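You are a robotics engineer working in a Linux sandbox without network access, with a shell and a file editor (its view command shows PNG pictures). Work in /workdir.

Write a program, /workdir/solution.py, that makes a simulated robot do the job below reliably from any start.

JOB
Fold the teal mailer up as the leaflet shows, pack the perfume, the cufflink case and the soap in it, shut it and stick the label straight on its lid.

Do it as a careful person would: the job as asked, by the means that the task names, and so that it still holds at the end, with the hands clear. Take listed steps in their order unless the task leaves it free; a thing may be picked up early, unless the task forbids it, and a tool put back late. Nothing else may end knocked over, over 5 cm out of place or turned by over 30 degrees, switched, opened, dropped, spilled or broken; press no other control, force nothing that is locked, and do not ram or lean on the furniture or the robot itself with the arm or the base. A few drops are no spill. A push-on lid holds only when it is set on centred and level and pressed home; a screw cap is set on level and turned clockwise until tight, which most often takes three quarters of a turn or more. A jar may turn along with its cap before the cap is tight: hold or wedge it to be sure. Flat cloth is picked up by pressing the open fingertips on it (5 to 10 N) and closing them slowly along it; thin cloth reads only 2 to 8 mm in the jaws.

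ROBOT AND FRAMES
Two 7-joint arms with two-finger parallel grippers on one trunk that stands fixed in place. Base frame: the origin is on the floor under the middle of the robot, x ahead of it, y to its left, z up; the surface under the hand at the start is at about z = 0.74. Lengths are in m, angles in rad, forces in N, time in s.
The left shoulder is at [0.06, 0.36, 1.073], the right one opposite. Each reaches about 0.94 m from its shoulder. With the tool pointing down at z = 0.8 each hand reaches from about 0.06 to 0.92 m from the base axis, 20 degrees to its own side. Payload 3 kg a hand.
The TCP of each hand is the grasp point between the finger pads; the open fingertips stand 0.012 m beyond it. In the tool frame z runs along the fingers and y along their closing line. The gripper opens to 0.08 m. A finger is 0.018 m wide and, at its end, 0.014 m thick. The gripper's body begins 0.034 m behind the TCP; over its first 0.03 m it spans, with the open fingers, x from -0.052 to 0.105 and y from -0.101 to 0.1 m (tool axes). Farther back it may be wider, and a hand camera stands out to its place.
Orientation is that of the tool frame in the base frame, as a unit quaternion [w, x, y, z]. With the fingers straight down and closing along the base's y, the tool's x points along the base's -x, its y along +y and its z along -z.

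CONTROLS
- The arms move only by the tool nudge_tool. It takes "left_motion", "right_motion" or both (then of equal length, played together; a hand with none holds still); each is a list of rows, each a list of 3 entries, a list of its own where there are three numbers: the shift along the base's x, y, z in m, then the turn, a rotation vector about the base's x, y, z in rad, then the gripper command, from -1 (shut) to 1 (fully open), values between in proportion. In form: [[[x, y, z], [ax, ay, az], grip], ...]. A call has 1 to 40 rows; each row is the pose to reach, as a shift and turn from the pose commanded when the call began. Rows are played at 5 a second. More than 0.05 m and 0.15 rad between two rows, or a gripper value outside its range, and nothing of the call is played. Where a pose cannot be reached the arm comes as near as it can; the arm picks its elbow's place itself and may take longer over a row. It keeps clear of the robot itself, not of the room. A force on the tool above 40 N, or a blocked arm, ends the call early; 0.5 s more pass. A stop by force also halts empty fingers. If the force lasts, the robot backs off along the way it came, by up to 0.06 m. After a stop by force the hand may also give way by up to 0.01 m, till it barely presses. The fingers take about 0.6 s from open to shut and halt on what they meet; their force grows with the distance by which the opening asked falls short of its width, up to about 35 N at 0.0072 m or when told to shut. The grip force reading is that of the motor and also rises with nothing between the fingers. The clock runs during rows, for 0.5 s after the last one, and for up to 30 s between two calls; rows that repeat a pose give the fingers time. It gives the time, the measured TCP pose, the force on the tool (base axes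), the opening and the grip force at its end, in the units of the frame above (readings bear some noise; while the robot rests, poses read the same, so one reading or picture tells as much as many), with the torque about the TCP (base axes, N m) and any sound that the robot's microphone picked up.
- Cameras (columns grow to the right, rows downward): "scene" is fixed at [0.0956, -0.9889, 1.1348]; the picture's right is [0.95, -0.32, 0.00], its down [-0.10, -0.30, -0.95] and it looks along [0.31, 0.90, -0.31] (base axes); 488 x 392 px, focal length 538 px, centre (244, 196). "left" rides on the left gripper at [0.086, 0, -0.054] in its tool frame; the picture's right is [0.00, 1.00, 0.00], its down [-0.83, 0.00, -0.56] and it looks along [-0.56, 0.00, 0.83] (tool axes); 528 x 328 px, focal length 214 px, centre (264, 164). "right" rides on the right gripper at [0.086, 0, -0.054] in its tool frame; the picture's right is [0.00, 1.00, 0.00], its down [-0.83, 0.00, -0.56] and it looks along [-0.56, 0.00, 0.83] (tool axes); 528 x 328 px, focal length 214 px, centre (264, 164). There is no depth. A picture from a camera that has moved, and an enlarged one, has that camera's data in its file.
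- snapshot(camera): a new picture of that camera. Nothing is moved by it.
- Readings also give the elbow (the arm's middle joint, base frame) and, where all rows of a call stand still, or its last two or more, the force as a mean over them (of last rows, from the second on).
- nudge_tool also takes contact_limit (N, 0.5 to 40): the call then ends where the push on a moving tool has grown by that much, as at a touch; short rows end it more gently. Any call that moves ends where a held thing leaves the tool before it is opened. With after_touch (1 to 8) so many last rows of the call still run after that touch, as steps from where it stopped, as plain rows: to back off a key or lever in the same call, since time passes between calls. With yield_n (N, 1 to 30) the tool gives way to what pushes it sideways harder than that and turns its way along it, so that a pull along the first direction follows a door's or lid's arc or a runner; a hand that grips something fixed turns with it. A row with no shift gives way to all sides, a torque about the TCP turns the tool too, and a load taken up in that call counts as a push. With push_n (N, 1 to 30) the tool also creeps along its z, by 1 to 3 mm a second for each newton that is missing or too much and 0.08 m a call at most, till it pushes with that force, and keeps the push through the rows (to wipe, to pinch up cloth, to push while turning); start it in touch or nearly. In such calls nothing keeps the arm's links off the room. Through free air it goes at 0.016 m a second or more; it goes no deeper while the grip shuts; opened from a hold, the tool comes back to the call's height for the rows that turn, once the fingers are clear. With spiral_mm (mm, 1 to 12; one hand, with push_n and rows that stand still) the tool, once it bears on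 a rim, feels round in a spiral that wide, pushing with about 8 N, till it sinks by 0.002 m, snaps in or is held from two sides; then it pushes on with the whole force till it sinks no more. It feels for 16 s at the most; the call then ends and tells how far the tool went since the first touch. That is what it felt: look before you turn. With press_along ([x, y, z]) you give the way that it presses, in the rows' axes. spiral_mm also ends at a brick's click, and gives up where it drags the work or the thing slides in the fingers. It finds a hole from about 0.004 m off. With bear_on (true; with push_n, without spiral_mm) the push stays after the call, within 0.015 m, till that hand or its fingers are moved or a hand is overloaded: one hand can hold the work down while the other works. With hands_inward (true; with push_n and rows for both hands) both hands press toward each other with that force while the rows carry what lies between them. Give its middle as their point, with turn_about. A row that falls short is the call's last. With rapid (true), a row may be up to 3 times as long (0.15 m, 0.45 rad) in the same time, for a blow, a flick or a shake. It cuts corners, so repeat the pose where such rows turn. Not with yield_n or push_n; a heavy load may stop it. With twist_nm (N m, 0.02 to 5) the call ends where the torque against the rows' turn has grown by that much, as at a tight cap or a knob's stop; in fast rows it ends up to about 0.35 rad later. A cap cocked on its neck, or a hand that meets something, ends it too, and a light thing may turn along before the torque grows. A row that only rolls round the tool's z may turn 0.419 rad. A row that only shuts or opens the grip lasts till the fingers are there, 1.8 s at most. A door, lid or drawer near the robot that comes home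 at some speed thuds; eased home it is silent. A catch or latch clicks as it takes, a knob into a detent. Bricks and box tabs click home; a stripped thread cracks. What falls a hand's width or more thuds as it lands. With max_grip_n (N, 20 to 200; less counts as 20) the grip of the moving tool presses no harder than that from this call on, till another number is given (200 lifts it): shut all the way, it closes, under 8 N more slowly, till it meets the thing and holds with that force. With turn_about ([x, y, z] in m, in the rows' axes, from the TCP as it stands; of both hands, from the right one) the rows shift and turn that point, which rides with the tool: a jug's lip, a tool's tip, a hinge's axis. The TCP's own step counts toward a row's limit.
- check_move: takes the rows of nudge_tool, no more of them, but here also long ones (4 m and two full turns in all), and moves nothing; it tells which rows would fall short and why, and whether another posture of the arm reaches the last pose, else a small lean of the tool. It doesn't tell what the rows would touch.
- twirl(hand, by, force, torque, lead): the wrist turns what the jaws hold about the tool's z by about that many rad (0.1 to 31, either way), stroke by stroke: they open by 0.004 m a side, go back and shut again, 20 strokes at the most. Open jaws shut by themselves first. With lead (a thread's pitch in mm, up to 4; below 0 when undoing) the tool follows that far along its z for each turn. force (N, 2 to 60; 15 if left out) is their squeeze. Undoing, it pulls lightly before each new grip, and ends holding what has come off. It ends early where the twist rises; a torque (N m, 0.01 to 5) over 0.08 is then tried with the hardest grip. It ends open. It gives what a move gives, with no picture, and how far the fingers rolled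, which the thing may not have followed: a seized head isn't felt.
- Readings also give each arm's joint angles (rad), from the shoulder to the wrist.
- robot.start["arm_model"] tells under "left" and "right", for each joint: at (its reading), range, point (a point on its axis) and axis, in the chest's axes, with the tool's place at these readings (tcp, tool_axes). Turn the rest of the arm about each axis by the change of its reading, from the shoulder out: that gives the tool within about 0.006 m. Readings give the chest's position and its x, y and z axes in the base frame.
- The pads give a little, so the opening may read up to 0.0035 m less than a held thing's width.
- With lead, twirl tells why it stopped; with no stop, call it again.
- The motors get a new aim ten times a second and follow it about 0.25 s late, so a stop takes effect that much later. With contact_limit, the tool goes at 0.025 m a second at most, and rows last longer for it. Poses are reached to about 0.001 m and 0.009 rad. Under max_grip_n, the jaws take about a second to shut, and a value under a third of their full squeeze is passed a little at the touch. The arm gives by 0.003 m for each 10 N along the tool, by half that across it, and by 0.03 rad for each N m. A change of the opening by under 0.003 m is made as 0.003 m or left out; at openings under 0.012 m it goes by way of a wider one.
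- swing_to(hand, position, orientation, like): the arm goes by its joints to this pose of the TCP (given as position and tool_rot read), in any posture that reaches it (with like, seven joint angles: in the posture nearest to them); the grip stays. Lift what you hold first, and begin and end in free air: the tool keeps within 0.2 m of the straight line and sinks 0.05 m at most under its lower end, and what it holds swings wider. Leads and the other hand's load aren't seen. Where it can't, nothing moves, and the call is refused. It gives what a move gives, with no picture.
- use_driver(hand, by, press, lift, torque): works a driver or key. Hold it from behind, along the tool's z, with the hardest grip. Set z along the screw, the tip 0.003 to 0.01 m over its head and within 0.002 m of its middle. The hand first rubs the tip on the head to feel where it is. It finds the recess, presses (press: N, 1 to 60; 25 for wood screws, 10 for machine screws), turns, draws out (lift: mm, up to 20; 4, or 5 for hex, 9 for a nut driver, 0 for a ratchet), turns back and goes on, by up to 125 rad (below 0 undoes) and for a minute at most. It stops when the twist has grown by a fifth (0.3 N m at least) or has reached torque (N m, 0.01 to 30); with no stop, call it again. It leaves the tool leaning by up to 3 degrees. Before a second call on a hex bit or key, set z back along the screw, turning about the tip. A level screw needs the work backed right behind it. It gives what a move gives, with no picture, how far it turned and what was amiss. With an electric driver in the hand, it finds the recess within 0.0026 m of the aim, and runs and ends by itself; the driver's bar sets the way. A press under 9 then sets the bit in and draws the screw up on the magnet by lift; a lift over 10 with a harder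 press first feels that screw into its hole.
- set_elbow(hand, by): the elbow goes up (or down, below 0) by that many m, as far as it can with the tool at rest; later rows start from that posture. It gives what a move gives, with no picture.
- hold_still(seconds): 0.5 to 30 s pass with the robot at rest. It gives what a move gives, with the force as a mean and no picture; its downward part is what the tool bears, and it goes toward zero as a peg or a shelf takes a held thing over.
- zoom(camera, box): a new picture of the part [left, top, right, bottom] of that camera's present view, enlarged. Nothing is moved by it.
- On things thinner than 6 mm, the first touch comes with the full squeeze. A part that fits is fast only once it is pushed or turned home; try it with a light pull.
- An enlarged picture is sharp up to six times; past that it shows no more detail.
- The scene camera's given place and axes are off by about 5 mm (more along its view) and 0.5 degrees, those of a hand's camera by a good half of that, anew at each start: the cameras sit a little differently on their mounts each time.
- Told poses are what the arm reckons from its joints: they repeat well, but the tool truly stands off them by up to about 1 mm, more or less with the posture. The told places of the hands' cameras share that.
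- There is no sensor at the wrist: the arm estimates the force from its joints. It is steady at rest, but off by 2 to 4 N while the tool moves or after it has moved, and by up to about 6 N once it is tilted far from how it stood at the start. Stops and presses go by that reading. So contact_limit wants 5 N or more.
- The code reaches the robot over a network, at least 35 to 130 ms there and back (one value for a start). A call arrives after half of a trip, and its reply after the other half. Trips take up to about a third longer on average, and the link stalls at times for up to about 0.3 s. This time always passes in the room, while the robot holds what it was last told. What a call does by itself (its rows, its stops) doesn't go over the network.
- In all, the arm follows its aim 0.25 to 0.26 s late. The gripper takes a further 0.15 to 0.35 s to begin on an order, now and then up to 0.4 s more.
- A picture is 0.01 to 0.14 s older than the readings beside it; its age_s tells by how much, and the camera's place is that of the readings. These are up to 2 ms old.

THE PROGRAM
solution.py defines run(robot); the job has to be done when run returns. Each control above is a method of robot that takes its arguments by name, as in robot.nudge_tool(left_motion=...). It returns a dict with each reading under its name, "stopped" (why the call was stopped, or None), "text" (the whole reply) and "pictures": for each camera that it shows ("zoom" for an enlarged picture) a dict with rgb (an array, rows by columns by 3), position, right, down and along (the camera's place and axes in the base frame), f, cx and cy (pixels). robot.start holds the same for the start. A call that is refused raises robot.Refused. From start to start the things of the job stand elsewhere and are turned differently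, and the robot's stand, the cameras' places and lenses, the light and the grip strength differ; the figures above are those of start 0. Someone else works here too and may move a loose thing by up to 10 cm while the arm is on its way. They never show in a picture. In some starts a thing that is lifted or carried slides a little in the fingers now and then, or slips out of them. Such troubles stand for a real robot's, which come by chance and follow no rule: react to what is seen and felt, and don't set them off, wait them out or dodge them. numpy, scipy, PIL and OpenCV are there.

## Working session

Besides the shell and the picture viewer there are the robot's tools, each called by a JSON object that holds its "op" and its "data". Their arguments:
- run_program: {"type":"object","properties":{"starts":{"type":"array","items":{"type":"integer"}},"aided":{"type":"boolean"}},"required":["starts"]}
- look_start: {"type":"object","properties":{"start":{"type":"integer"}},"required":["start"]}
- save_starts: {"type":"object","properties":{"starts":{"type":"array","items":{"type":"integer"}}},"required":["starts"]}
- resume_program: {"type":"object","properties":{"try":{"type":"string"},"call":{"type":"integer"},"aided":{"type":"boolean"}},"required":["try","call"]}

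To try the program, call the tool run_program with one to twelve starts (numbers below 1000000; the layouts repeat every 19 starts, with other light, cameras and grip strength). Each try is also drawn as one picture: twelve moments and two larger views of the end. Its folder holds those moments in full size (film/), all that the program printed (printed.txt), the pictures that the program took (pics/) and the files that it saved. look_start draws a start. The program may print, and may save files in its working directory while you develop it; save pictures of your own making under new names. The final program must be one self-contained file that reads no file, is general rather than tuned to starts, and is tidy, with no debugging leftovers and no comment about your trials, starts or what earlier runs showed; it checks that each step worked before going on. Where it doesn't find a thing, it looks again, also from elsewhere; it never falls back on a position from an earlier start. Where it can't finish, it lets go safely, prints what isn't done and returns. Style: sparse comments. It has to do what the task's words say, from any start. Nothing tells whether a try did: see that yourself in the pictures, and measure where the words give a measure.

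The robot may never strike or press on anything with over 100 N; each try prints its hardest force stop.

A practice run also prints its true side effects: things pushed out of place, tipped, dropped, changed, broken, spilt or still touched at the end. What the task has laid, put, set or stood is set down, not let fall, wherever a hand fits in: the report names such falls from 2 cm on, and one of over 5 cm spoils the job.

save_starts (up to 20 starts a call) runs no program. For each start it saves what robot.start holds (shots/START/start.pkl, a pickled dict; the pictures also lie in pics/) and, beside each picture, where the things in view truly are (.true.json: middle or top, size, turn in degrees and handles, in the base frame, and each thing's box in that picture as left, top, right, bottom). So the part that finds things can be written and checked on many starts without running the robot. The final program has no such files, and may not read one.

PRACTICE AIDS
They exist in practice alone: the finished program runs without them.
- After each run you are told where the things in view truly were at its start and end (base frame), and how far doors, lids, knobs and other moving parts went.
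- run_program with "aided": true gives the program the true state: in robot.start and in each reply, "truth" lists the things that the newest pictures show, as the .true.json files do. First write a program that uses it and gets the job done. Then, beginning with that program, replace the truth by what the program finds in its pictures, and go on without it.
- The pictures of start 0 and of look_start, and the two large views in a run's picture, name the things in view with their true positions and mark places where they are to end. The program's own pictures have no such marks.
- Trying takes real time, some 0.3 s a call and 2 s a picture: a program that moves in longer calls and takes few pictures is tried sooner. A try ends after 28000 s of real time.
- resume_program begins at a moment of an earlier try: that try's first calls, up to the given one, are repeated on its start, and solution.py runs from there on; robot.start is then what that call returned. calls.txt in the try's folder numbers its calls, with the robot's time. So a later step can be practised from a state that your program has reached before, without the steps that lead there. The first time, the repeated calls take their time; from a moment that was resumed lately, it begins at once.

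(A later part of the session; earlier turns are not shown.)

```bash
cd /workdir; cat src/a_head.py src/b_shapes.py
```

```text
import re
from contextlib import suppress

import cv2
import numpy as np
from scipy import ndimage
from scipy.optimize import least_squares
from scipy.spatial.transform import Rotation as Rot

# Lengths are in mm and angles in degrees.
HANDS = ("left", "right")
SIDE = {"left": -1, "right": 1}
TABLE, CARD, TIP = 740.0, 3.0, 12.4
ELBOW_OUT = 0.45
CELL = 4.0
GRID_X, GRID_Y = np.arange(40, 1040, CELL), np.arange(-760, 740, CELL)


class Trouble(Exception):
    """A step cannot be finished."""


class Stopped(Trouble):
    """A move ended early."""


class Cramped(Stopped):
    """An arm could not follow a move."""


def sind(a):
    return np.sin(np.radians(a))


def cosd(a):
    return np.cos(np.radians(a))


def wrap(a, period=360):
    return (a + period / 2) % period - period / 2


def unit(v):
    return v / (np.linalg.norm(v, axis=-1, keepdims=True) + 1e-12)


def rot(axis, deg):
    a = np.array({"x": (1, 0, 0), "y": (0, 1, 0), "z": (0, 0, 1)}[axis] if isinstance(axis, str) else axis, float)
    return Rot.from_rotvec(unit(a) * np.radians(deg)).as_matrix()


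def down(cam, lean=0, toward=0):
    """Fingers down with the camera toward the azimuth cam; the wrist leans toward another azimuth."""
    return rot((-sind(toward), cosd(toward), 0), lean) @ rot("z", cam) @ np.diag([1.0, -1.0, -1.0])


class Pose:
    """TCP, tool axes and jaw opening."""

    def __init__(self, p, R, w=0.0):
        self.p, self.R, self.w = np.array(p, float), R, w

    def shifted(self, d):
        return Pose(self.p + d, self.R, self.w)

    def up(self, dz):
        return self.shifted((0, 0, dz))

    def jaws(self, w):
        return Pose(self.p, self.R, w)

    def toward(self, o, t):
        v = Rot.from_matrix(o.R @ self.R.T).as_rotvec()
        return Pose(self.p + (o.p - self.p) * t, Rot.from_rotvec(v * t).as_matrix() @ self.R, self.w + (o.w - self.w) * t)

    def gap(self, o):
        return np.array([np.linalg.norm(o.p - self.p), Rot.from_matrix(o.R @ self.R.T).magnitude()])


class Frame:
    """A frame on the table; with side -1 its x is mirrored, so that either hand can work at +x."""

    def __init__(self, o, yaw, side=1):
        self.o, self.yaw, self.side = np.array(o, float), yaw, side
        self.R = rot("z", yaw) @ np.diag([side, 1.0, 1.0])

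    def facing(self, side):
        return Frame(self.o, self.yaw, side)

    def world(self, p):
        return np.asarray(p, float) @ self.R.T + self.o

    def local(self, p):
        return (np.asarray(p, float) - self.o) @ self.R

    def pose(self, p, R, w=0.0, at=(0, 0, 0)):
        """The pose that puts the tool point `at` (from the fingertips' middle) on the local point p."""
        p = np.asarray(p, float) - R @ (np.array(at, float) + (0, 0, TIP))
        return Pose(self.world(p), self.R @ R @ np.diag([1.0, self.side, 1.0]), w)


def place(state, side=1):
    return Frame((state[0], state[1], TABLE), state[2], side)


def hand_hulls(q):
    """Corner points of the convex parts of a hand and its wrist."""
    def box(xs, ys, zs):
        return [(x, y, z) for x in xs for y in ys for z in zs]

    def drum(r, zs):
        return [(r * cosd(a), r * sind(a), z) for a in range(0, 360, 45) for z in zs]

    h = q.w / 2
    parts = [box((-17, 17), (-92, 92), (-46.5,)) + box((-20, 20), (-101, 101), (-56,)) + box((-29, 29), (-96, 96), (-118, -150)),
             box((-52, -30), (-16, 16), (-58, -98)),
             [(x, y, z) for y in (-13, 13) for x, z in ((90, -61), (109, -83), (88, -97), (73, -75), (28, -110), (26, -99))],
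             drum(48, (-125, -210)) + drum(58, (-260, -300))]
    for s in (-1, 1):
        parts += [box((-8.8, 8.8), (s * h, s * (h + 13.5)), (0, -18)),
                  box((-8.8, 8.8), (s * (h + 7), s * (h + 15)), (-18,)) + box((-10.5, 10.5), (s * (h + 10), s * (h + 24.5)), (-35, -47))]
    return [(np.array(P) + (0, 0, TIP)) @ q.R.T + q.p for P in parts]


def mirrored(half):
    return half + [(-x, y) for x, y in half[::-1]]


def rectangle(a, b):
    return mirrored([(a / 2, -b / 2), (a / 2, b / 2)])


def blank_panels():
    """name: (parent, hinge point, hinge axis, outline) of the flat blank; x runs right, y toward the lid."""
    panels = {"base": (None, (0, 0), (1, 0), rectangle(181.4, 118)),
              "front": ("base", (0, -59), (-1, 0), mirrored([(87.5, -119.8), (87.5, -59)])),
              "back": ("base", (0, 59), (1, 0), mirrored([(87.5, 59), (87.5, 120)])),
              "lid": ("back", (0, 120), (1, 0), mirrored([(79.5, 120), (79.5, 234.5)])),
              "tuck": ("lid", (0, 234.5), (1, 0), mirrored([(75, 234.5), (75, 270), (69, 282.5), (55, 288.7)]))}
    ear = [(87.5, 62), (142, 62), (142, 102), (117, 115.7), (87.5, 117.7)]
    for s, n in ((1, "right "), (-1, "left ")):
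        for name, parent, hinge, outline in (
                ("front ear", "front", 87.5, [(x, -y) for x, y in ear[::-1]]),
                ("back ear", "back", 87.5, ear),
                ("outer", "base", 90.7, [(90.7, -60), (152, -60), (152, 60), (90.7, 60)]),
                ("top", n + "outer", 152, [(152, -56), (158.5, -56), (158.5, 56), (152, 56)]),
                ("inner", n + "top", 158.5, [(158.5, -56), (217.5, -53), (217.5, 53), (158.5, 56)]),
                ("wing", "lid", 79.5, [(79.5, 121.5), (98.5, 129), (108.5, 137.5), (122, 155), (131.3, 171), (131.3, 209.5), (79.5, 227.5)])):
            panels[n + name] = (parent, (s * hinge, 0), (0, -s), [(s * x, y) for x, y in outline[::s]])
    return panels


def border(outline, gap):
    """Points along an anticlockwise outline, and the outward direction at each."""
    points, outward = [], []
    for a, b in zip(np.array(outline, float), np.roll(outline, -1, 0)):
        length = np.linalg.norm(b - a)
        n = max(1, int(length / gap))
        points += [(*(a + (b - a) * (i + 0.5) / n), 0) for i in range(n)]
        outward += [((b - a)[1] / length, (a - b)[0] / length, 0)] * n
    return np.array(points), np.array(outward)


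class Block:
    """An upright box; its state is x, y and yaw."""

    bleed = 0

    def __init__(self, name, tint, size, foot=0.0):
        self.name, self.tint, self.size, self.foot = name, tint, size, foot
        self.points, self.outward = border(rectangle(*size[:2]), 4)
        self.state = None

    def frame(self):
        return place(self.state)

    def rim(self, state):
        F, P = place(state), np.vstack([self.points + (0, 0, self.foot + z) for z in (0, self.size[2])])
        return F.world(P), np.vstack([self.outward] * 2) @ F.R.T

    def tangents(self, state):
        return np.cross(self.rim(state)[1], (0, 0, 1))

    def shown(self, state, picture):
        P, out = self.rim(state)
        facing = ((picture.position - P) * out).sum(1) > 0
        return facing == (np.arange(len(P)) < len(self.points))


class HeldLabel(Block):
    """The label in the air; its state is x, y, yaw, height, pitch and roll."""

    def __init__(self, label):
        super().__init__(label.name, label.tint, label.size)

    def axes(self, state):
        return rot("z", state[2]) @ rot("x", state[4]) @ rot("y", state[5])

    def rim(self, state):
        R = self.axes(state)
        return self.points @ R.T + place(state).world((0, 0, state[3])), self.outward @ R.T

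    def tangents(self, state):
        return np.cross(self.outward, (0, 0, 1)) @ self.axes(state).T

    def shown(self, state, picture):
        return True


class Mailer:
    """The hinged blank; its state is x, y, yaw and the angle of every panel."""

    name, tint = "mailer", "teal"
    bleed = 1.8  # Pixels by which a background e times as bright eats into the card.

    def __init__(self):
        self.panels = blank_panels()
        self.index = {n: 3 + i for i, n in enumerate(self.panels)}
        self.borders = [border(p[3], 6) for p in self.panels.values()]
        self.sides = [border(p[3], 1000) for p in self.panels.values()]
        self.owner = np.tile(np.repeat(np.arange(len(self.panels)), [len(b[0]) for b in self.borders]), 2)
        self.state, self.fast = np.zeros(3 + len(self.panels)), {"left top", "right top", "tuck"}
        beyond = np.vstack([P + 0.5 * out for P, out in self.borders])
        self.cut = np.tile(~np.any([self.within(i, beyond) for i in range(len(self.panels))], 0), 2)
        for i, (P, out) in enumerate(self.borders):
            P -= out * ~self.cut[self.owner == i][:len(P), None]

    def __getitem__(self, name):
        return self.state[self.index[name]]

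    def __setitem__(self, name, angle):
        self.state[self.index[name]] = angle

    def frame(self, side=1):
        return place(self.state, side)

    def loose(self, state):
        """The numbers of the state that are worth fitting: panels that are locked or lie on the table cannot move."""
        raised = {None: False}
        for name, (parent, *_) in self.panels.items():
            raised[name] = raised[parent] or state[self.index[name]] > 4
        return [0, 1, 2] + [i for name, i in self.index.items() if raised[name] and name not in self.fast]

    def lock(self, hand):
        for name, angle in (("outer", 90), ("top", 79), ("inner", 101), ("front ear", 90), ("back ear", 90)):
            self[f"{hand} {name}"] = angle
            self.fast.add(f"{hand} {name}")
        self["front"] = self["back"] = 89.5
        self.fast |= {"front", "back"}

    def within(self, i, P):
        middle, out = self.sides[i]
        return (P @ out.T < (middle * out).sum(1)).all(1)

    def depth(self, p):
        """How far inside the flat blank's outline a point lies."""
        rim = np.vstack([P for P, _ in self.borders] * 2)[self.cut]
        inside = any(self.within(i, p[None])[0] for i in range(len(self.panels)))
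        return np.linalg.norm(rim - p, axis=1).min() * (1 if inside else -1)

    def placements(self, state):
        F = place(state)
        T = {None: (F.R, F.o)}
        turns = Rot.from_rotvec([(*p[2], 0) for p in self.panels.values()] * np.radians(state[3:, None])).as_matrix()
        for (name, (parent, hinge, _, _)), Q in zip(self.panels.items(), turns):
            (R, t), p = T[parent], np.array((*hinge, CARD / 2))
            T[name] = R @ Q, t + R @ (p - Q @ p)
        return list(T.values())[1:]

    def rim(self, state):
        T = self.placements(state)
        P = [(P + (0, 0, z)) @ R.T + t for z in (0, CARD) for (P, _), (R, t) in zip(self.borders, T)]
        return np.vstack(P), np.vstack([out @ R.T for (_, out), (R, _) in zip(self.borders, T)] * 2)

    def tangents(self, state):
        return np.vstack([np.cross(out, (0, 0, 1)) @ R.T for (_, out), (R, _) in zip(self.borders, self.placements(state))] * 2)

    def corners(self, state):
        return [np.array([(x, y, CARD / 2) for x, y in p[3]]) @ R.T + t
                for p, (R, t) in zip(self.panels.values(), self.placements(state))]

    def first_hit(self, T, eye, P):
        """How far behind each point the line of sight first meets card."""
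        first = np.full(len(P), np.inf)
        for i, (R, t) in enumerate(T):
            e, d = (eye - t) @ R, (P - eye) @ R
            s = (CARD * (e[2] > 0) - e[2]) / (d[:, 2] + 1e-9)
            first = np.where((s > 0) & self.within(i, e + d * s[:, None]), np.minimum(first, s), first)
        return (first - 1) * np.linalg.norm(P - eye, axis=1)

    def shown(self, state, picture):
        """The rim points where teal ends: against the room, or at a brown cut edge."""
        T, (P, out) = self.placements(state), self.rim(state)
        normal = np.array([R[:, 2] for R, _ in T])[self.owner] * np.repeat((-1, 1), len(P) // 2)[:, None]
        sight = unit(picture.position - P)
        along = np.cross(out, normal)
        aside = unit(np.cross(along, sight))
        aside *= np.sign((aside * out).sum(1))[:, None]
        brown = self.cut & ((sight * out).sum(1) > 0.55)
        alone = np.isinf([self.first_hit(T, picture.position, P + d * aside) for d in (1.5, 5)]).all(0)
        return ((sight * normal).sum(1) > 0.1) & (self.first_hit(T, picture.position, P) > -1.5) & (brown | alone)
```

```bash
cd /workdir; cat src/d_arms.py
```

```text
class Chain:
    """Kinematics of one arm."""

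    def __init__(self, start, hand):
        self.hand, m = hand, start["arm_model"][hand]
        C, c = np.array(start["chest axes"]).T, np.array(start["chest position"])
        self.at, self.range = np.array(m["at"]), np.array(m["range"])
        self.point, self.axis = (np.array(m["point"]) @ C.T + c) * 1000, unit(np.array(m["axis"]) @ C.T)
        self.tcp, self.R = (C @ m["tcp"] + c) * 1000, C @ np.array(m["tool_axes"]).T

    def forward(self, q):
        """The tool's pose, its Jacobian and the joints' places."""
        R, t, points, axes = np.eye(3), np.zeros(3), [], []
        for p, a, Q in zip(self.point, self.axis, Rot.from_rotvec(self.axis * (q - self.at)[:, None]).as_matrix()):
            points.append(R @ p + t)
            axes.append(R @ a)
            t, R = t + R @ (p - Q @ p), R @ Q
        pose = Pose(R @ self.tcp + t, R @ self.R)
        return pose, np.vstack([np.cross(axes, pose.p - points).T / 300, np.transpose(axes)]), points

    def follow(self, q, goal, steps=2):
        for _ in range(steps):
            pose, J, _ = self.forward(q)
            error = np.r_[(goal.p - pose.p) / 300, Rot.from_matrix(goal.R @ pose.R.T).as_rotvec()]
            q = q + J.T @ np.linalg.solve(J @ J.T + 1e-3 * np.eye(6), error)
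        return q

    def easy(self, goal):
        """The joint angles for a pose with the elbow up and a little out, which keeps the forearms apart."""
        q = self.at
        for pose in route(self.hand, Pose(self.tcp, self.R), goal) + [goal] * 6:
            q = self.follow(q + (q[2] - ELBOW_OUT) * np.array((0.7, 0, -0.7, 0, 0, 0, 0)), pose)
        return q

    def margin(self, q):
        return np.minimum(q - self.range[:, 0], self.range[:, 1] - q)

    def balls(self, q):
        """Middles of balls that stand for the wrist and forearm, and for the shoulder."""
        pose, J, points = self.forward(q)
        inward, back = SIDE[self.hand] * J[3:, 5], unit(points[3] - points[4])
        forearm = points[4] + np.array([(85, 0), (85, 60), (55, 130), (0, 220), (30, 390)]) @ (inward, back)
        return np.vstack([forearm, pose.p - 230 * pose.R[:, 2]]), points[0] + np.outer((-80, 0, 80), J[3:, 1])

    def trace(self, q, path):
        """The joint angles along a path, as the arm would pick them."""
        return np.array([q := self.follow(q, pose) for pose in spaced([[self.forward(q)[0]] + path])[0]])

    def postures(self, q):
        """Other joint angles that leave the tool where it is."""
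        pose = self.forward(q)[0]
        for sign in (1, -1):
            x, way = q, None
            for _ in range(5):
                v = np.linalg.svd(self.forward(x)[1])[2][-1]
                way = v * (sign if way is None else np.sign(v @ way))
                x = self.follow(x + 0.35 * way, pose, 3)
                yield x


def spaced(paths, step=40):
    """Cuts paths that are played together into rows, leaving out their first poses."""
    n = max(map(len, paths))
    paths, rows = [p + p[-1:] * (n - len(p)) for p in paths], [[] for _ in paths]
    for i in range(n - 1):
        k = int(max((p[i].gap(p[i + 1]) / (step, 0.14)).max() for p in paths) - 1e-6) + 1
        for p, out in zip(paths, rows):
            out += [p[i].toward(p[i + 1], (j + 1) / k) for j in range(k)]
    return rows


def lean_and_roll(A, B):
    lean = Rot.align_vectors([B[:, 2]], [A[:, 2]])[0]
    return lean.as_rotvec(), np.degrees(Rot.from_matrix((lean.as_matrix() @ A).T @ B).as_rotvec()[2])


def route(hand, a, b):
    """Poses from a to b that lean the tool directly and roll it the way that does not wind up the wrist."""
    lean, roll = lean_and_roll(a.R, b.R)
    slack = down(180 + 60 * SIDE[hand])
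    unwound = lean_and_roll(slack, b.R)[1] - lean_and_roll(slack, a.R)[1]
    roll = unwound + wrap(roll - unwound)
    n = int(max(np.linalg.norm(b.p - a.p) / 39, np.hypot(np.linalg.norm(lean), np.radians(roll)) / 0.135)) + 1
    return [Pose(a.p + (b.p - a.p) * t, Rot.from_rotvec(lean * t).as_matrix() @ a.R @ rot("z", roll * t), b.w)
            for t in np.arange(1, n + 1) / n]


class Sketch:
    """Stands in for the arms and notes where a step would take the hands."""

    def __init__(self, aim):
        self.aim, self.poses, self.sounds = aim, [], ""

    def measured(self, hand):
        return self.aim[hand]

    def force(self, hand):
        return np.zeros(3)

    def move(self, paths, step=40, **options):
        lists = [[self.aim[h]] + (p if isinstance(p, list) else [p]) for h, p in paths.items()]
        self.play(dict(zip(paths, spaced(lists, step))), **options)

    def go(self, goals, **options):
        """Through free air by way of the given poses."""
        lists = {h: p if isinstance(p, list) else [p] for h, p in goals.items()}
        self.move({h: sum((route(h, a, b) for a, b in zip([self.aim[h]] + p, p)), []) for h, p in lists.items()}, **options)

    def play(self, rows, **options):
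        for hand, poses in rows.items():
            self.poses += poses
            self.aim[hand] = poses[-1]

    def prepare(self, hand, path, alone=True):
        pass

    def unwind(self, hand, leeway):
        pass


class Arms(Sketch):
    def __init__(self, robot):
        self.robot, self.reply = robot, robot.start
        self.chain = {h: Chain(robot.start, h) for h in HANDS}
        super().__init__({h: self.measured(h) for h in HANDS})

    def measured(self, hand):
        w, x, y, z = self.reply[hand + "_tool_rot"]
        return Pose(np.array(self.reply[hand + "_position"]) * 1000, Rot.from_quat([x, y, z, w]).as_matrix(),
                    np.clip(self.reply[hand + "_width"] * 1000, 0, 80))

    def force(self, hand):
        return np.array(self.reply[hand + "_wrist_force"])

    def motion(self, hand, poses):
        a = self.aim[hand]
        return [[((q.p - a.p) / 1000).tolist(), Rot.from_matrix(q.R @ a.R.T).as_rotvec().tolist(),
                 float(np.clip(q.w / 40 - 1, -1, 1))] for q in poses]

    def play(self, rows, carrying=False, **options):
        while any(rows.values()):
            part = {h: poses[:40] for h, poses in rows.items()}
            try:
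                self.reply = self.robot.nudge_tool(**{h + "_motion": self.motion(h, p) for h, p in part.items()}, **options)
            except self.robot.Refused as refusal:
                raise Stopped(str(refusal)) from None
            text = self.reply["text"]
            short = [1000 * float(m) + 200 * float(rad) for m, rad in re.findall(r"short by ([\d.]+) m and ([\d.]+) rad", text)]
            why = self.reply["stopped"] or "out of reach" * (max(short, default=0) > 15)
            row = int((re.findall(r"stopped in row (\d+)", text) or [41])[0])
            self.sounds += " ".join(re.findall(r"heard: (.*)", text))
            self.aim.update({h: poses[:row][-1] for h, poses in part.items()})
            for h in HANDS:
                now = self.measured(h).jaws(self.aim[h].w)
                if why or short or now.gap(self.aim[h])[0] > max(1.3, np.linalg.norm(self.force(h))):
                    self.aim[h] = now
            if why and (carrying or "left the tool" not in why):
                raise (Cramped if short or "robot's body" in why else Stopped)(why)
            rows = {h: poses[max(1, row - 1):] for h, poses in rows.items()}

    def visit(self, poses):
        """Takes the hands to poses in the open, keeping their height until they are nearly there."""
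        poses = {h: self.uncramped(h, q) for h, q in poses.items()}
        try:
            self.go({h: [q.up(max(0, min(self.aim[h].p[2], TABLE + 210) - q.p[2])), q] for h, q in poses.items()})
        except Cramped:
            for hand, pose in poses.items():
                self.swing(hand, pose)
            self.go(poses)
        for hand in poses:
            self.unwind(hand)

    def joints(self, hand):
        return np.array(self.reply[hand + "_joint angles"])

    def prepare(self, hand, path, alone=True):
        """In free air, takes a posture from which the path stays inside the joints' ranges and clear of the robot."""
        chain, now = self.chain[hand], self.joints(hand)
        other = [self.chain[h].balls(self.joints(h))[0] for h in HANDS if h != hand and alone]

        def gap(q):
            forearm, shoulder = chain.balls(q)
            return np.linalg.norm(forearm[:, None] - np.vstack([shoulder, *other]), axis=-1).min() - 110

        def worth(q):
            Q = chain.trace(q, path)
            room = min(0.5, np.delete(chain.margin(Q), 3, 1).min())
            tight = max(0, 45 - min(map(gap, Q[::-4])))
            return room - 0.1 * np.abs(Q[:, 4]).max() - 0.05 * np.linalg.norm(q - now) - tight / 120

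        stay = worth(now)
        best = max(chain.postures(now), key=worth) if stay < 0.3 else now
        if best is not now and worth(best) > stay + 0.08:
            self.swing(hand, self.aim[hand], best)

    def unwind(self, hand, leeway=0.7):
        q = self.joints(hand)
        if not -leeway < q[2] - ELBOW_OUT < 0.7 or abs(q[4]) > 1.7:
            self.swing(hand, self.aim[hand])

    def swing(self, hand, pose, joints=None):
        x, y, z, w = Rot.from_matrix(pose.R).as_quat().tolist()
        like = (self.chain[hand].easy(pose) if joints is None else joints).tolist()
        with suppress(self.robot.Refused):
            self.reply = self.robot.swing_to(hand=hand, position=(pose.p / 1000).tolist(), orientation=[w, x, y, z], like=like)
            self.aim[hand] = (self.measured(hand) if self.reply["stopped"] else pose).jaws(self.aim[hand].w)

    def uncramped(self, hand, q):
        """The pose, moved away from the shoulder if the elbow cannot fold that far."""
        out = (q.p - 207 * q.R[:, 2] - self.chain[hand].point[0]) * (1, 1, 0)
        return q.shifted(unit(out) * max(0, 315 - np.linalg.norm(out)))
```

```bash
cd /workdir; cat src/e_steps.py
```

```text
def roles(F):
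    """The hand that works at the frame's +x, and the one that holds."""
    return HANDS[::-F.side]


def ready(F, hand):
    """Clear of the mailer, with all of it in the camera's view."""
    return F.facing(SIDE[hand]).pose((170, -40, 200), down(-25, 5, -25), 80)


def peek(F, hand, shut):
    """A second view: from the front for the walls that the first shows edge-on, or from low down for the lid."""
    if shut:
        return F.facing(SIDE[hand]).pose((160, -30, 115), down(-10, 35, -10), 80)
    return F.facing(SIDE[hand]).pose((85, -65, 205), down(-80), 80)


def landing(q, depth):
    return [q.up(z) for z in (28, 12, 4, 1.5, 0, -3, -6) if z > -depth] + [q.up(-depth)]


def shove(arms, a, b, spread):
    """Both hands press on the blank and slide it; the line between them goes from a to b (x, y, yaw)."""
    arms.go({h: shove_pose(h, a, spread).up(70) for h in HANDS})
    for hand in HANDS:
        arms.unwind(hand, 0.3)
        arms.prepare(hand, [shove_pose(hand, line, spread) for line in (a, b)], alone=False)
    arms.move({h: landing(shove_pose(h, a, spread), 2) for h in HANDS})
    sunk = {h: arms.measured(h).p[2] - shove_pose(h, a, spread).p[2] - 2 for h in HANDS}
    n = int((np.hypot(*(b - a)[:2]) + spread * np.radians(abs(b - a)[2])) / 8) + 3
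    way = np.cumsum([0] + [min(4, i + 1, 2 * (n - i)) for i in range(n)])
    arms.move({h: [shove_pose(h, a + (b - a) * t, spread).up(sunk[h]) for t in way / way[-1]] for h in HANDS})
    arms.move({h: [arms.aim[h].up(6), arms.aim[h].up(80)] for h in HANDS})


def shove_pose(hand, line, spread):
    F = Frame(place(line, SIDE[hand]).world((spread, 0, 0)), -90, SIDE[hand])
    return F.pose((0, 0, 2.5), down(0, 12, 90), 0, (0, -13.5, 0))


def feel_edge(arms, hand, at, edge):
    """Sets a finger on the table outside a flap and slides it up to the edge; gives that and the table's height."""
    arms.move({hand: landing(at(edge + 9, 0), 1.5)})
    floor = arms.measured(hand).p[2] - at(0, 0).p[2] + 0.5
    arms.move({hand: [at(edge + d, floor) for d in (9, 9, 4.5, 1, -1, -2.5, -4)]})
    return reached(arms, hand, at), floor


def reached(arms, hand, at):
    return (arms.measured(hand).p - at(0, 0).p) @ (at(1, 0).p - at(0, 0).p)


def pry(at, hinge, edge, floor, top, easing=0.02):
    """The finger's flat side bears on the flap's edge and carries it up by friction."""
    radius = lambda a: edge - hinge - 3.6 + easing * a
    return [at(hinge + radius(a) * cosd(a), floor + radius(a) * sind(a))
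            for a in (0, 3, 8, 15, 24, 34, 46, 58, 70, 80, 90, 96) if a <= top]


def behind_wall(F, rows):
    return [F.pose((x, 59 + r * cosd(a) + 14 * sind(a), r * sind(a) - 14 * cosd(a)), down(180 + toward, lean, toward))
            for a, r, x, lean, toward in rows]


# Wall angle, distance from its crease, x, lean and the lean's azimuth.
BACK_SWING = ((45, 108, 83, 78, 0), (60, 100, 83, 78, 3), (75, 90, 82, 75, 14), (90, 78, 80, 70, 28), (105, 67, 76, 63, 40),
              (120, 56, 70, 50, 45), (132, 52, 64, 40, 45), (143, 50, 62, 35, 45), (151, 50, 60, 31, 45), (158, 50, 58, 28, 45))


def lift_back(arms, F):
    """Pries up a wing of the lid, gets under it and gives the back wall its first fold."""
    work, hold = roles(F)
    at = lambda x, z: F.pose((x, 190, z), down(-90), 0, (0, 13.6, 0))
    weight = F.pose((-70, -30, CARD), down(-90), 80)
    wedge = [F.pose(p, down(cam, lean)) for *p, cam, lean in (
        (150, 190, 35, -100, 5), (150, 180, 10, 180, 42), (126, 175, 7, 180, 42), (112, 205, 10, 180, 48),
        (98, 170, 14, 180, 54), (90, 205, 17, 180, 58), (84, 180, 21, 180, 61))]
    swing = behind_wall(F, ((21, 120, 83, 67, 0), (30, 115, 83, 74, 0)) + BACK_SWING[:5])
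    arms.go({work: at(140, 70), hold: weight.up(60)})
    arms.prepare(work, [at(140, 0)] + wedge + swing)
    arms.move({hold: landing(weight, 8)})
    arms.move({work: pry(at, 80, *feel_edge(arms, work, at, 131.3), 58) + wedge[:2]})
    arms.move({work: wedge[2:]}, 10)
    arms.move({work: swing}, 15)
    arms.move({work: swing[-2:1:-1] + behind_wall(F, [(35, 110, 160, 60, 0)])}, 25)
    arms.move({work: arms.aim[work].shifted(F.R @ (15, 0, 90)), hold: [weight, weight.up(40)]})


def fold_front(arms, F):
    """Pries the front wall up twice, gets under it and folds it well past upright."""
    work, hold = roles(F)
    at = lambda r, z, x=22, lean=0: F.pose((x, -r, z), down(0, lean), 0, (0, -13.6, 0))
    over = lambda a: at(crease + 47 * cosd(a), 47 * sind(a) + 2, 72, 25)
    weight, crease = F.pose((-92, 31, CARD), down(110), 80), 59
    arms.go({work: at(128, 70), hold: [weight.shifted(F.R @ (-40, -60, 170)), weight.up(50)]})
    arms.unwind(hold, 0.12)
    arms.prepare(work, [at(128, 0), over(90), over(154), ready(F, work)])
    arms.move({hold: landing(weight, 8)})
    edge, floor = feel_edge(arms, work, at, 119.5)
    arms.move({work: pry(at, 59, edge + 0.2, floor, 34, -0.11)})
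    arms.move({work: [at(120, 22), at(126, 10), at(126, 3)] + [at(edge + d, floor) for d in (5, 0, -1.5, -3, -4.5)]})
    crease = reached(arms, work, at) - 58.5
    arms.move({work: [at(crease + 59 * cosd(a) - inward, 59 * sind(a) - 8)
                      for a, inward in ((12, 4), (18, 4), (26, 4), (36, 3), (48, 2), (58, 0))]})
    arms.move({work: [at(112, 36), at(124, 22, 45), at(124, 12, 72), at(121, 8, 72)]})
    arms.move({work: [at(crease + 59 * cosd(a), 59 * sind(a) - 11, 72, max(0, a - 40) / 2) for a in (22, 35, 48, 62, 76, 90)]
               + [over(a) for a in (104, 118, 130, 140, 148)] + [over(154)] * 28}, 12)
    arms.move({work: [over(a) for a in (140, 120, 100, 85)] + [at(crease + 14, 50, 72, 18), at(80, 85, 72, 6), at(80, 125, 80)]}, 20)
    arms.move({hold: [weight, weight.up(50), weight.shifted(F.R @ (-40, -60, 170))]})


def fold_back(arms, F):
    """Folds the back wall well past upright, so that it stays up."""
    work, hold = roles(F)
    weight = F.pose((-203, 0, CARD), down(180), 76)
    swing = behind_wall(F, ((35, 110, 170, 66, 0), (33, 110, 95, 74, 0)) + BACK_SWING)
    arms.go({hold: weight.up(60), work: F.pose((230, 60, 130), down(180, 40))})
    arms.prepare(work, swing)
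    arms.move({hold: landing(weight, 8), work: swing[0]})
    arms.move({work: swing[1:] + swing[-1:] * 25}, 15)
    arms.move({work: swing[-2:4:-1] + behind_wall(F, ((72, 80, 110, 68, 20), (70, 90, 190, 60, 10)))}, 25)
    arms.move({hold: [weight, weight.up(80)], work: F.pose((230, 40, 150), down(180, 40))})


def wall_grip(F):
    return F.pose((-52, -59, 42), down(180, 36, 180))


def pinch_wall(arms, F, to):
    """Takes the front wall between the fingers, tows the mailer to another frame and holds it down there."""
    hold, grip = roles(F)[1], wall_grip(F)
    arms.go({hold: grip.jaws(36).up(70)})
    arms.unwind(hold, 0.2)
    arms.move({hold: [grip.jaws(36).up(z) for z in (35, 18, 0, 0)] + [grip] * 5})
    arms.move({hold: [wall_grip(to).up(z) for z in (0, 0, -1.5, -3)], roles(F)[0]: ready(to, roles(F)[0])}, 18)


def free_wall(arms, F):
    hold = roles(F)[1]
    grip = arms.aim[hold].up(3)
    arms.move({hold: [grip, grip.jaws(36), grip.jaws(36).shifted(F.R @ (-20, -5, 40)), grip.jaws(36).shifted(F.R @ (-30, -5, 75))]})


# Ear angle, distance from its crease, the camera's azimuth, lean and the lean's azimuth.
EAR_SWING = {1: ((-48, 44, 0, 40, 0), (-24, 43, 0, 42, 0), (0, 42, 0, 43, 0), (20, 42, 0, 44, 0), (40, 42, 0, 45, 0),
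                 (58, 42, -6, 45, -5), (74, 42, -22, 42, -15), (88, 42, -40, 34, -25), (102, 43, -58, 24, -35),
                 (116, 44, -72, 20, -40), (128, 46, -84, 19, -45), (139, 48, -90, 19, -47)),
             -1: ((-50, 44, -100, 0, 0), (-25, 42, -100, 4, -70), (0, 40, -100, 10, -70), (20, 40, -100, 12, -60),
                  (40, 40, -100, 12, -45), (58, 40, -96, 12, -30), (74, 39, -90, 12, -15), (88, 39, -82, 12, 0),
                  (102, 39, -72, 12, 10), (116, 41, -62, 12, 20), (128, 43, -54, 12, 30), (139, 45, -48, 12, 40))}


def fold_ears(arms, F):
    """One corner of the shut fingers swings the back ear in, then the front ear."""
    work = roles(F)[0]
    for end, aside in ((1, 25), (-1, 10)):
        corner = lambda a, r: (87.5, 59 * end, 0) + rot("x", -3 * end) @ (
            r * cosd(a) + 1.5 * sind(a), end * (1.5 * cosd(a) - r * sind(a)), 33)
        swing = [F.pose(corner(a, r), down(*attitude), 0, (-8, 13.6, 0)) for a, r, *attitude in EAR_SWING[end]]
        arms.go({work: swing[0].shifted(F.R @ (28, 0, 80))})
        arms.prepare(work, swing)
        arms.move({work: [swing[0].shifted(F.R @ (aside - 12, 0, 30)), swing[0]]})
        arms.move({work: swing[1:] + swing[-1:] * 8}, 12)
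        arms.move({work: swing[-2:4:-1] + [swing[5].shifted(F.R @ d) for d in ((aside, 0, 0), (2 * aside, 0, 55))]}, 20)


def inner_point(a, b, r, off=1.5):
    """A point of the inner wall, with the outer wall raised by a and the inner one by b."""
    top = a + max(0.14 * (b - a), 0.75 * (b - a) - 55)
    return (90.7 + 61.3 * cosd(a) + 6.5 * cosd(top) + r * cosd(b) + off * sind(b), -2,
            1.5 + 61.3 * sind(a) + 6.5 * sind(top) + r * sind(b) - off * cosd(b))


def curl_side(arms, F):
    """Pries the inner wall up, pinches it and folds the outer wall by it."""
    work = roles(F)[0]
    at = lambda x, z: F.pose((x, -2, z), down(-90), 0, (0, 13.6, 0))
    grip = lambda a, b, r, w: F.pose(inner_point(a, b, r, 0), down(-90, 90 - b), w)
    lift = ([grip(0, 54, 85, 48), grip(0, 54, 60, 48), grip(0, 58, 40, 40), grip(0, 58, 40, 20), grip(0, 58, 32, 20)]
            + [grip(a, 58 + 0.46 * a, 32, 0) for a in (0, 8, 20, 32, 44, 56, 68, 80, 88, 93) + (96,) * 9]
            + [grip(60, 88, 32, 0), grip(60, 88, 32, 40), grip(55, 90, 80, 54)])
    arms.go({work: at(226, 70)})
    arms.prepare(work, [at(226, 0)] + lift)
    arms.move({work: pry(at, 155, *feel_edge(arms, work, at, 217.5), 96) + [at(170, 64), at(200, 70)]})
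    arms.move({work: lift}, 15)


def astride(F, z, w, lean=0):
    return F.pose((87.5, -2, z + 9), down(-90, lean, 180), w, (0, 0, -9))


def press_side(arms, F):
    """The jaws keep the two walls together while the palm presses the tabs into their slots."""
    work = roles(F)[0]
    arms.move({work: [astride(F, 20, 13), astride(F, 18, 13)] + [astride(F, 18, 8.7)] * 3 + [astride(F, 16, 8.7)]})
    for z, lean in ((15, 2), (14, 4), (12, 5), (10, 5), (8.5, 5)):
        if arms.sounds.count("click") < 2:
            arms.move({work: [astride(F, z, 8.7, lean)] * 2})
    arms.move({work: astride(F, 19, 8.7, 2)})
    arms.move({work: [astride(F, 19, 24, 2), astride(F, 22, 30)] + [F.pose((62, -2, z), down(-90), 80) for z in (24, 40, 100)]}, 15)


def press_again(arms, F):
    arms.go({roles(F)[0]: astride(F, 100, 60)})
    arms.move({roles(F)[0]: [astride(F, 30, 60), astride(F, 24, 30), astride(F, 22, 13), astride(F, 22, 13)]}, 8)
    press_side(arms, F)


def lock_side(arms, F, back_is_loose):
    """Stands the outer wall up, rolls the inner wall over the ears and presses its tabs home."""
    work, hold = roles(F)
    outer = lambda a, lean, w=54: F.pose((90.7 + 53 * cosd(a) + 1.5 * sind(a), -2, 1.5 + 53 * sind(a) - 1.5 * cosd(a)),
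                                         down(-90, lean), w, (0, -w / 2, 0))
    prop = lambda a, r=205: F.pose((-55, 60.5 + r * cosd(a), r * sind(a)), down(180, 36, 180), 0, (0, -13.6, 0))
    rise = [outer(34, 48), outer(46, 51), outer(60, 54), outer(74, 56), outer(88, 56), outer(88, 56, 40)]
    roll = []
    for b, r, lean in ((150, 13, 50), (172, 16, 37), (190, 20, 26), (210, 25, 14), (228, 30, 5), (243, 35, 0), (255, 40, 0),
                       (262, 42, 0)):
        w = (92.6 - inner_point(90, b, r)[0]) / cosd(lean)
        roll.append(F.pose(inner_point(90, b, r), down(-90, lean), w, (0, w / 2, 0)))
    arms.go({work: rise[0].shifted(F.R @ (85, 0, 70))})
    arms.prepare(work, rise + roll)
    arms.move({work: [rise[0].shifted(F.R @ d) for d in ((70, 0, 12), (45, 0, 1))]})
    arms.move({work: rise}, 12)
    arms.move({work: roll[:2]}, 8)
    if np.linalg.norm(arms.force(work)) > 20:
        raise Stopped("the side wall is jammed")
    free_wall(arms, F)
    above = F.pose((-85, -60, 260), down(180, 36, 180))
    if back_is_loose:
        arms.move({hold: [above, prop(66, 295), prop(52)]}, 30)
        arms.move({hold: [prop(a) for a in (65, 75, 85, 92)]}, 15)
    arms.move({work: roll[2:] + [astride(F, 22, 13)]}, 6)
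    press_side(arms, F)
    if back_is_loose:
        arms.move({hold: [prop(80), prop(80, 275), above], work: ready(F, work)})


def fold_wing(arms, F):
    """One hand holds the lid by its tuck; the other folds a wing in and squeezes its crease."""
    work, hold = roles(F)
    grip = F.pose((18, 60, 208), down(180, 32, 180))
    at = lambda x, y, w=0: F.pose((x, y, 122), down(180, 85), w, (0, -w / 2, 0))
    swing = [at(124, 86)] + [at(79.5 + r * cosd(a) + 1.5 * sind(a), 60 - r * sind(a) + 1.5 * cosd(a) + 13.5 * (a < 100), w)
                             for a, r, w in ((0, 43, 0), (20, 44, 0), (40, 45, 0), (60, 46, 20), (78, 47, 40), (92, 47, 44),
                                             (108, 35, 44), (124, 36, 36), (140, 37, 27), (152, 37, 20), (160, 37, 15))]
    arms.go({hold: [F.pose((-150, 0, 270), down(180, 30, 180), 50), grip.jaws(50).up(60)], work: at(200, 40).up(40)})
    arms.prepare(work, swing)
    arms.move({hold: [grip.jaws(50)] + [grip] * 4 + [grip.up(-2)], work: [at(164, 86)] * 5 + swing[:1]})
    arms.move({work: swing[1:8]}, 10)
    arms.move({work: swing[8:] + swing[-1:] * 15}, 6)
    arms.move({work: [at(44, 36, 40), at(60, 26, 50), at(130, 26, 50)]}, 20)
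    arms.move({hold: [grip, grip.jaws(50), grip.jaws(50).up(60), F.pose((-150, 0, 270), down(180, 30, 180), 50)],
               work: [arms.aim[work]] * 2 + [at(200, 20, 50).up(40)]})


def shut_lid(arms, F):
    """Folds the tuck no further than it must, so that it wedges; one hand steers it in while the other backs the box."""
    work, hold = roles(F)
    roll = lambda a, w, x=60, dz=0: F.pose((x, 60 - 38 * sind(a), 177 + 38 * cosd(a) + dz), rot("x", a) @ down(180, 90), w)
    backing = lambda *p: F.pose(p, down(180, 68), 0, (0, -13.6, 0))
    on_lid = lambda a: F.pose((10, 59 - 108 * sind(a), 62.5 + 108 * cosd(a) + 1.5 * sind(a)), down(180))

    def on_tuck(a, tuck, lean):
        b = a + tuck
        return F.pose((10, 59 - 114.5 * sind(a) - 35 * sind(b) + 1.5 * cosd(b), 62.5 + 114.5 * cosd(a) + 35 * cosd(b) + 1.5 * sind(b)),
                      down(180, lean, -90), 0, (0, 13.5, 0))

    fold = [roll(0, 50), roll(0, 0)] + [roll(a, 0, dz=-3) for a in range(0, 89, 11)]
    arms.go({hold: on_tuck(0, 88, 0).shifted(F.R @ (-70, 0, 90)), work: [roll(0, 50, 170), roll(0, 50, 125)]})
    arms.prepare(work, fold)
    arms.move({work: fold})
    arms.move({hold: [on_tuck(0, 88, 0).up(z) for z in (30, 8, 0)], work: roll(88, 0)})
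    arms.move({work: [roll(88, 12, 60, 4), roll(88, 12, 110, 6), roll(60, 12, 150, 6),
                      backing(140, 70, 130), backing(110, 78, 70), backing(72, 78, 50)]})
    arms.move({work: backing(72, 63, 50)}, 6)
    arms.move({hold: [on_tuck(*row) for row in ((0, 90, 0), (12, 90, 3), (25, 90, 6), (38, 92, 9), (50, 96, 12))]}, 10)
    arms.move({hold: [on_tuck(a, tuck, 15) for a, tuck in ((56, 104), (60, 108), (64, 108), (70, 106))]}, 5)
    arms.move({hold: [arms.aim[hold].shifted(F.R @ d) for d in ((0, -14, 4), (0, -20, 60))] + [on_lid(55).shifted(F.R @ (0, -15, 5))]})
    arms.move({hold: [on_lid(a) for a in (66, 75, 84, 88, 89.5, 91)] + [on_lid(92)] * 20}, 5)
    arms.move({hold: arms.aim[hold].up(90), work: [backing(72, 78, 50), backing(150, 78, 120)]}, 15)


def label_grip(L, x, z, w=0, lean=73):
    """The label's free end between the fingers, which come from its right."""
    return L.pose((x, -35, z), down(-90, lean), w)


def take_label(arms, L):
    arms.go({"right": label_grip(L, 60, 190, 34)})
    arms.prepare("right", [label_grip(L, 16, 89)])
    arms.move({"right": [label_grip(L, 50, 110, 34), label_grip(L, 47, 95, 34), label_grip(L, 45, 89, 34)]})
    arms.move({"right": [label_grip(L, 16, 89, w) for w in (34, 28, 22, 16, 12, 0, 0)]}, 8)
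    arms.move({"right": label_grip(L, 16, 140)}, 6)
    arms.move({"right": label_grip(L, 16, 170)}, 15)


def show_label(arms, D):
    """Holds the label over the lid, right under the left camera."""
    arms.go({"right": [label_grip(D, 60, 170, 0, 65), label_grip(D, 16, 135, 0, 65)], "left": D.pose((-85, 0, 175), down(0, 36, 180), 80)})
    arms.move({"right": label_grip(D, 16, 112, 0, 65)}, 15)


def lay_label(arms, D):
    """The right hand sets the label's long edge on the lid and lets go once the left one pins it."""
    pin = lambda x, z, lean=26: D.pose((x, 22, 64 + z), down(180, lean, 180), 0, (8, 0, 0))
    held = arms.aim["right"]
    low = held.up(TABLE + 85 - held.p[2] - TIP * held.R[2, 2])
    arms.go({"left": [arms.aim["left"].shifted(D.R @ (-70, 0, 0)), pin(-160, 110), pin(-80, 60)]})
    arms.move({"right": low}, 5)
    arms.move({"left": [pin(-20, z) for z in (35, 12, 5, 1, -1, -3, -3)]})
    arms.move({"right": [low.jaws(13).shifted(D.R @ (x, 0, z)) for x, z in ((0, 0), (0, 0), (32, 2), (110, 66))]}, 12)
    arms.move({"left": [pin(-20, -3, lean) for lean in (20, 14, 8, 3, 0)] + [pin(-20, 6, 0), pin(-20, 20, 0)]})


def press_label(arms, D):
    on = lambda x, y: D.pose((x, y, 64), down(180))
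    arms.go({"left": on(-18, 0).up(30)})
    arms.move({"left": [on(x, y).up(z) for x in (-18, 0, 18) for y in (0, 27, -27) for z in (12, 4, 1, -1.5, -3.5, -5.5, -5.5, -5.5, 8)]})
    arms.move({"left": arms.aim["left"].up(60)})
```

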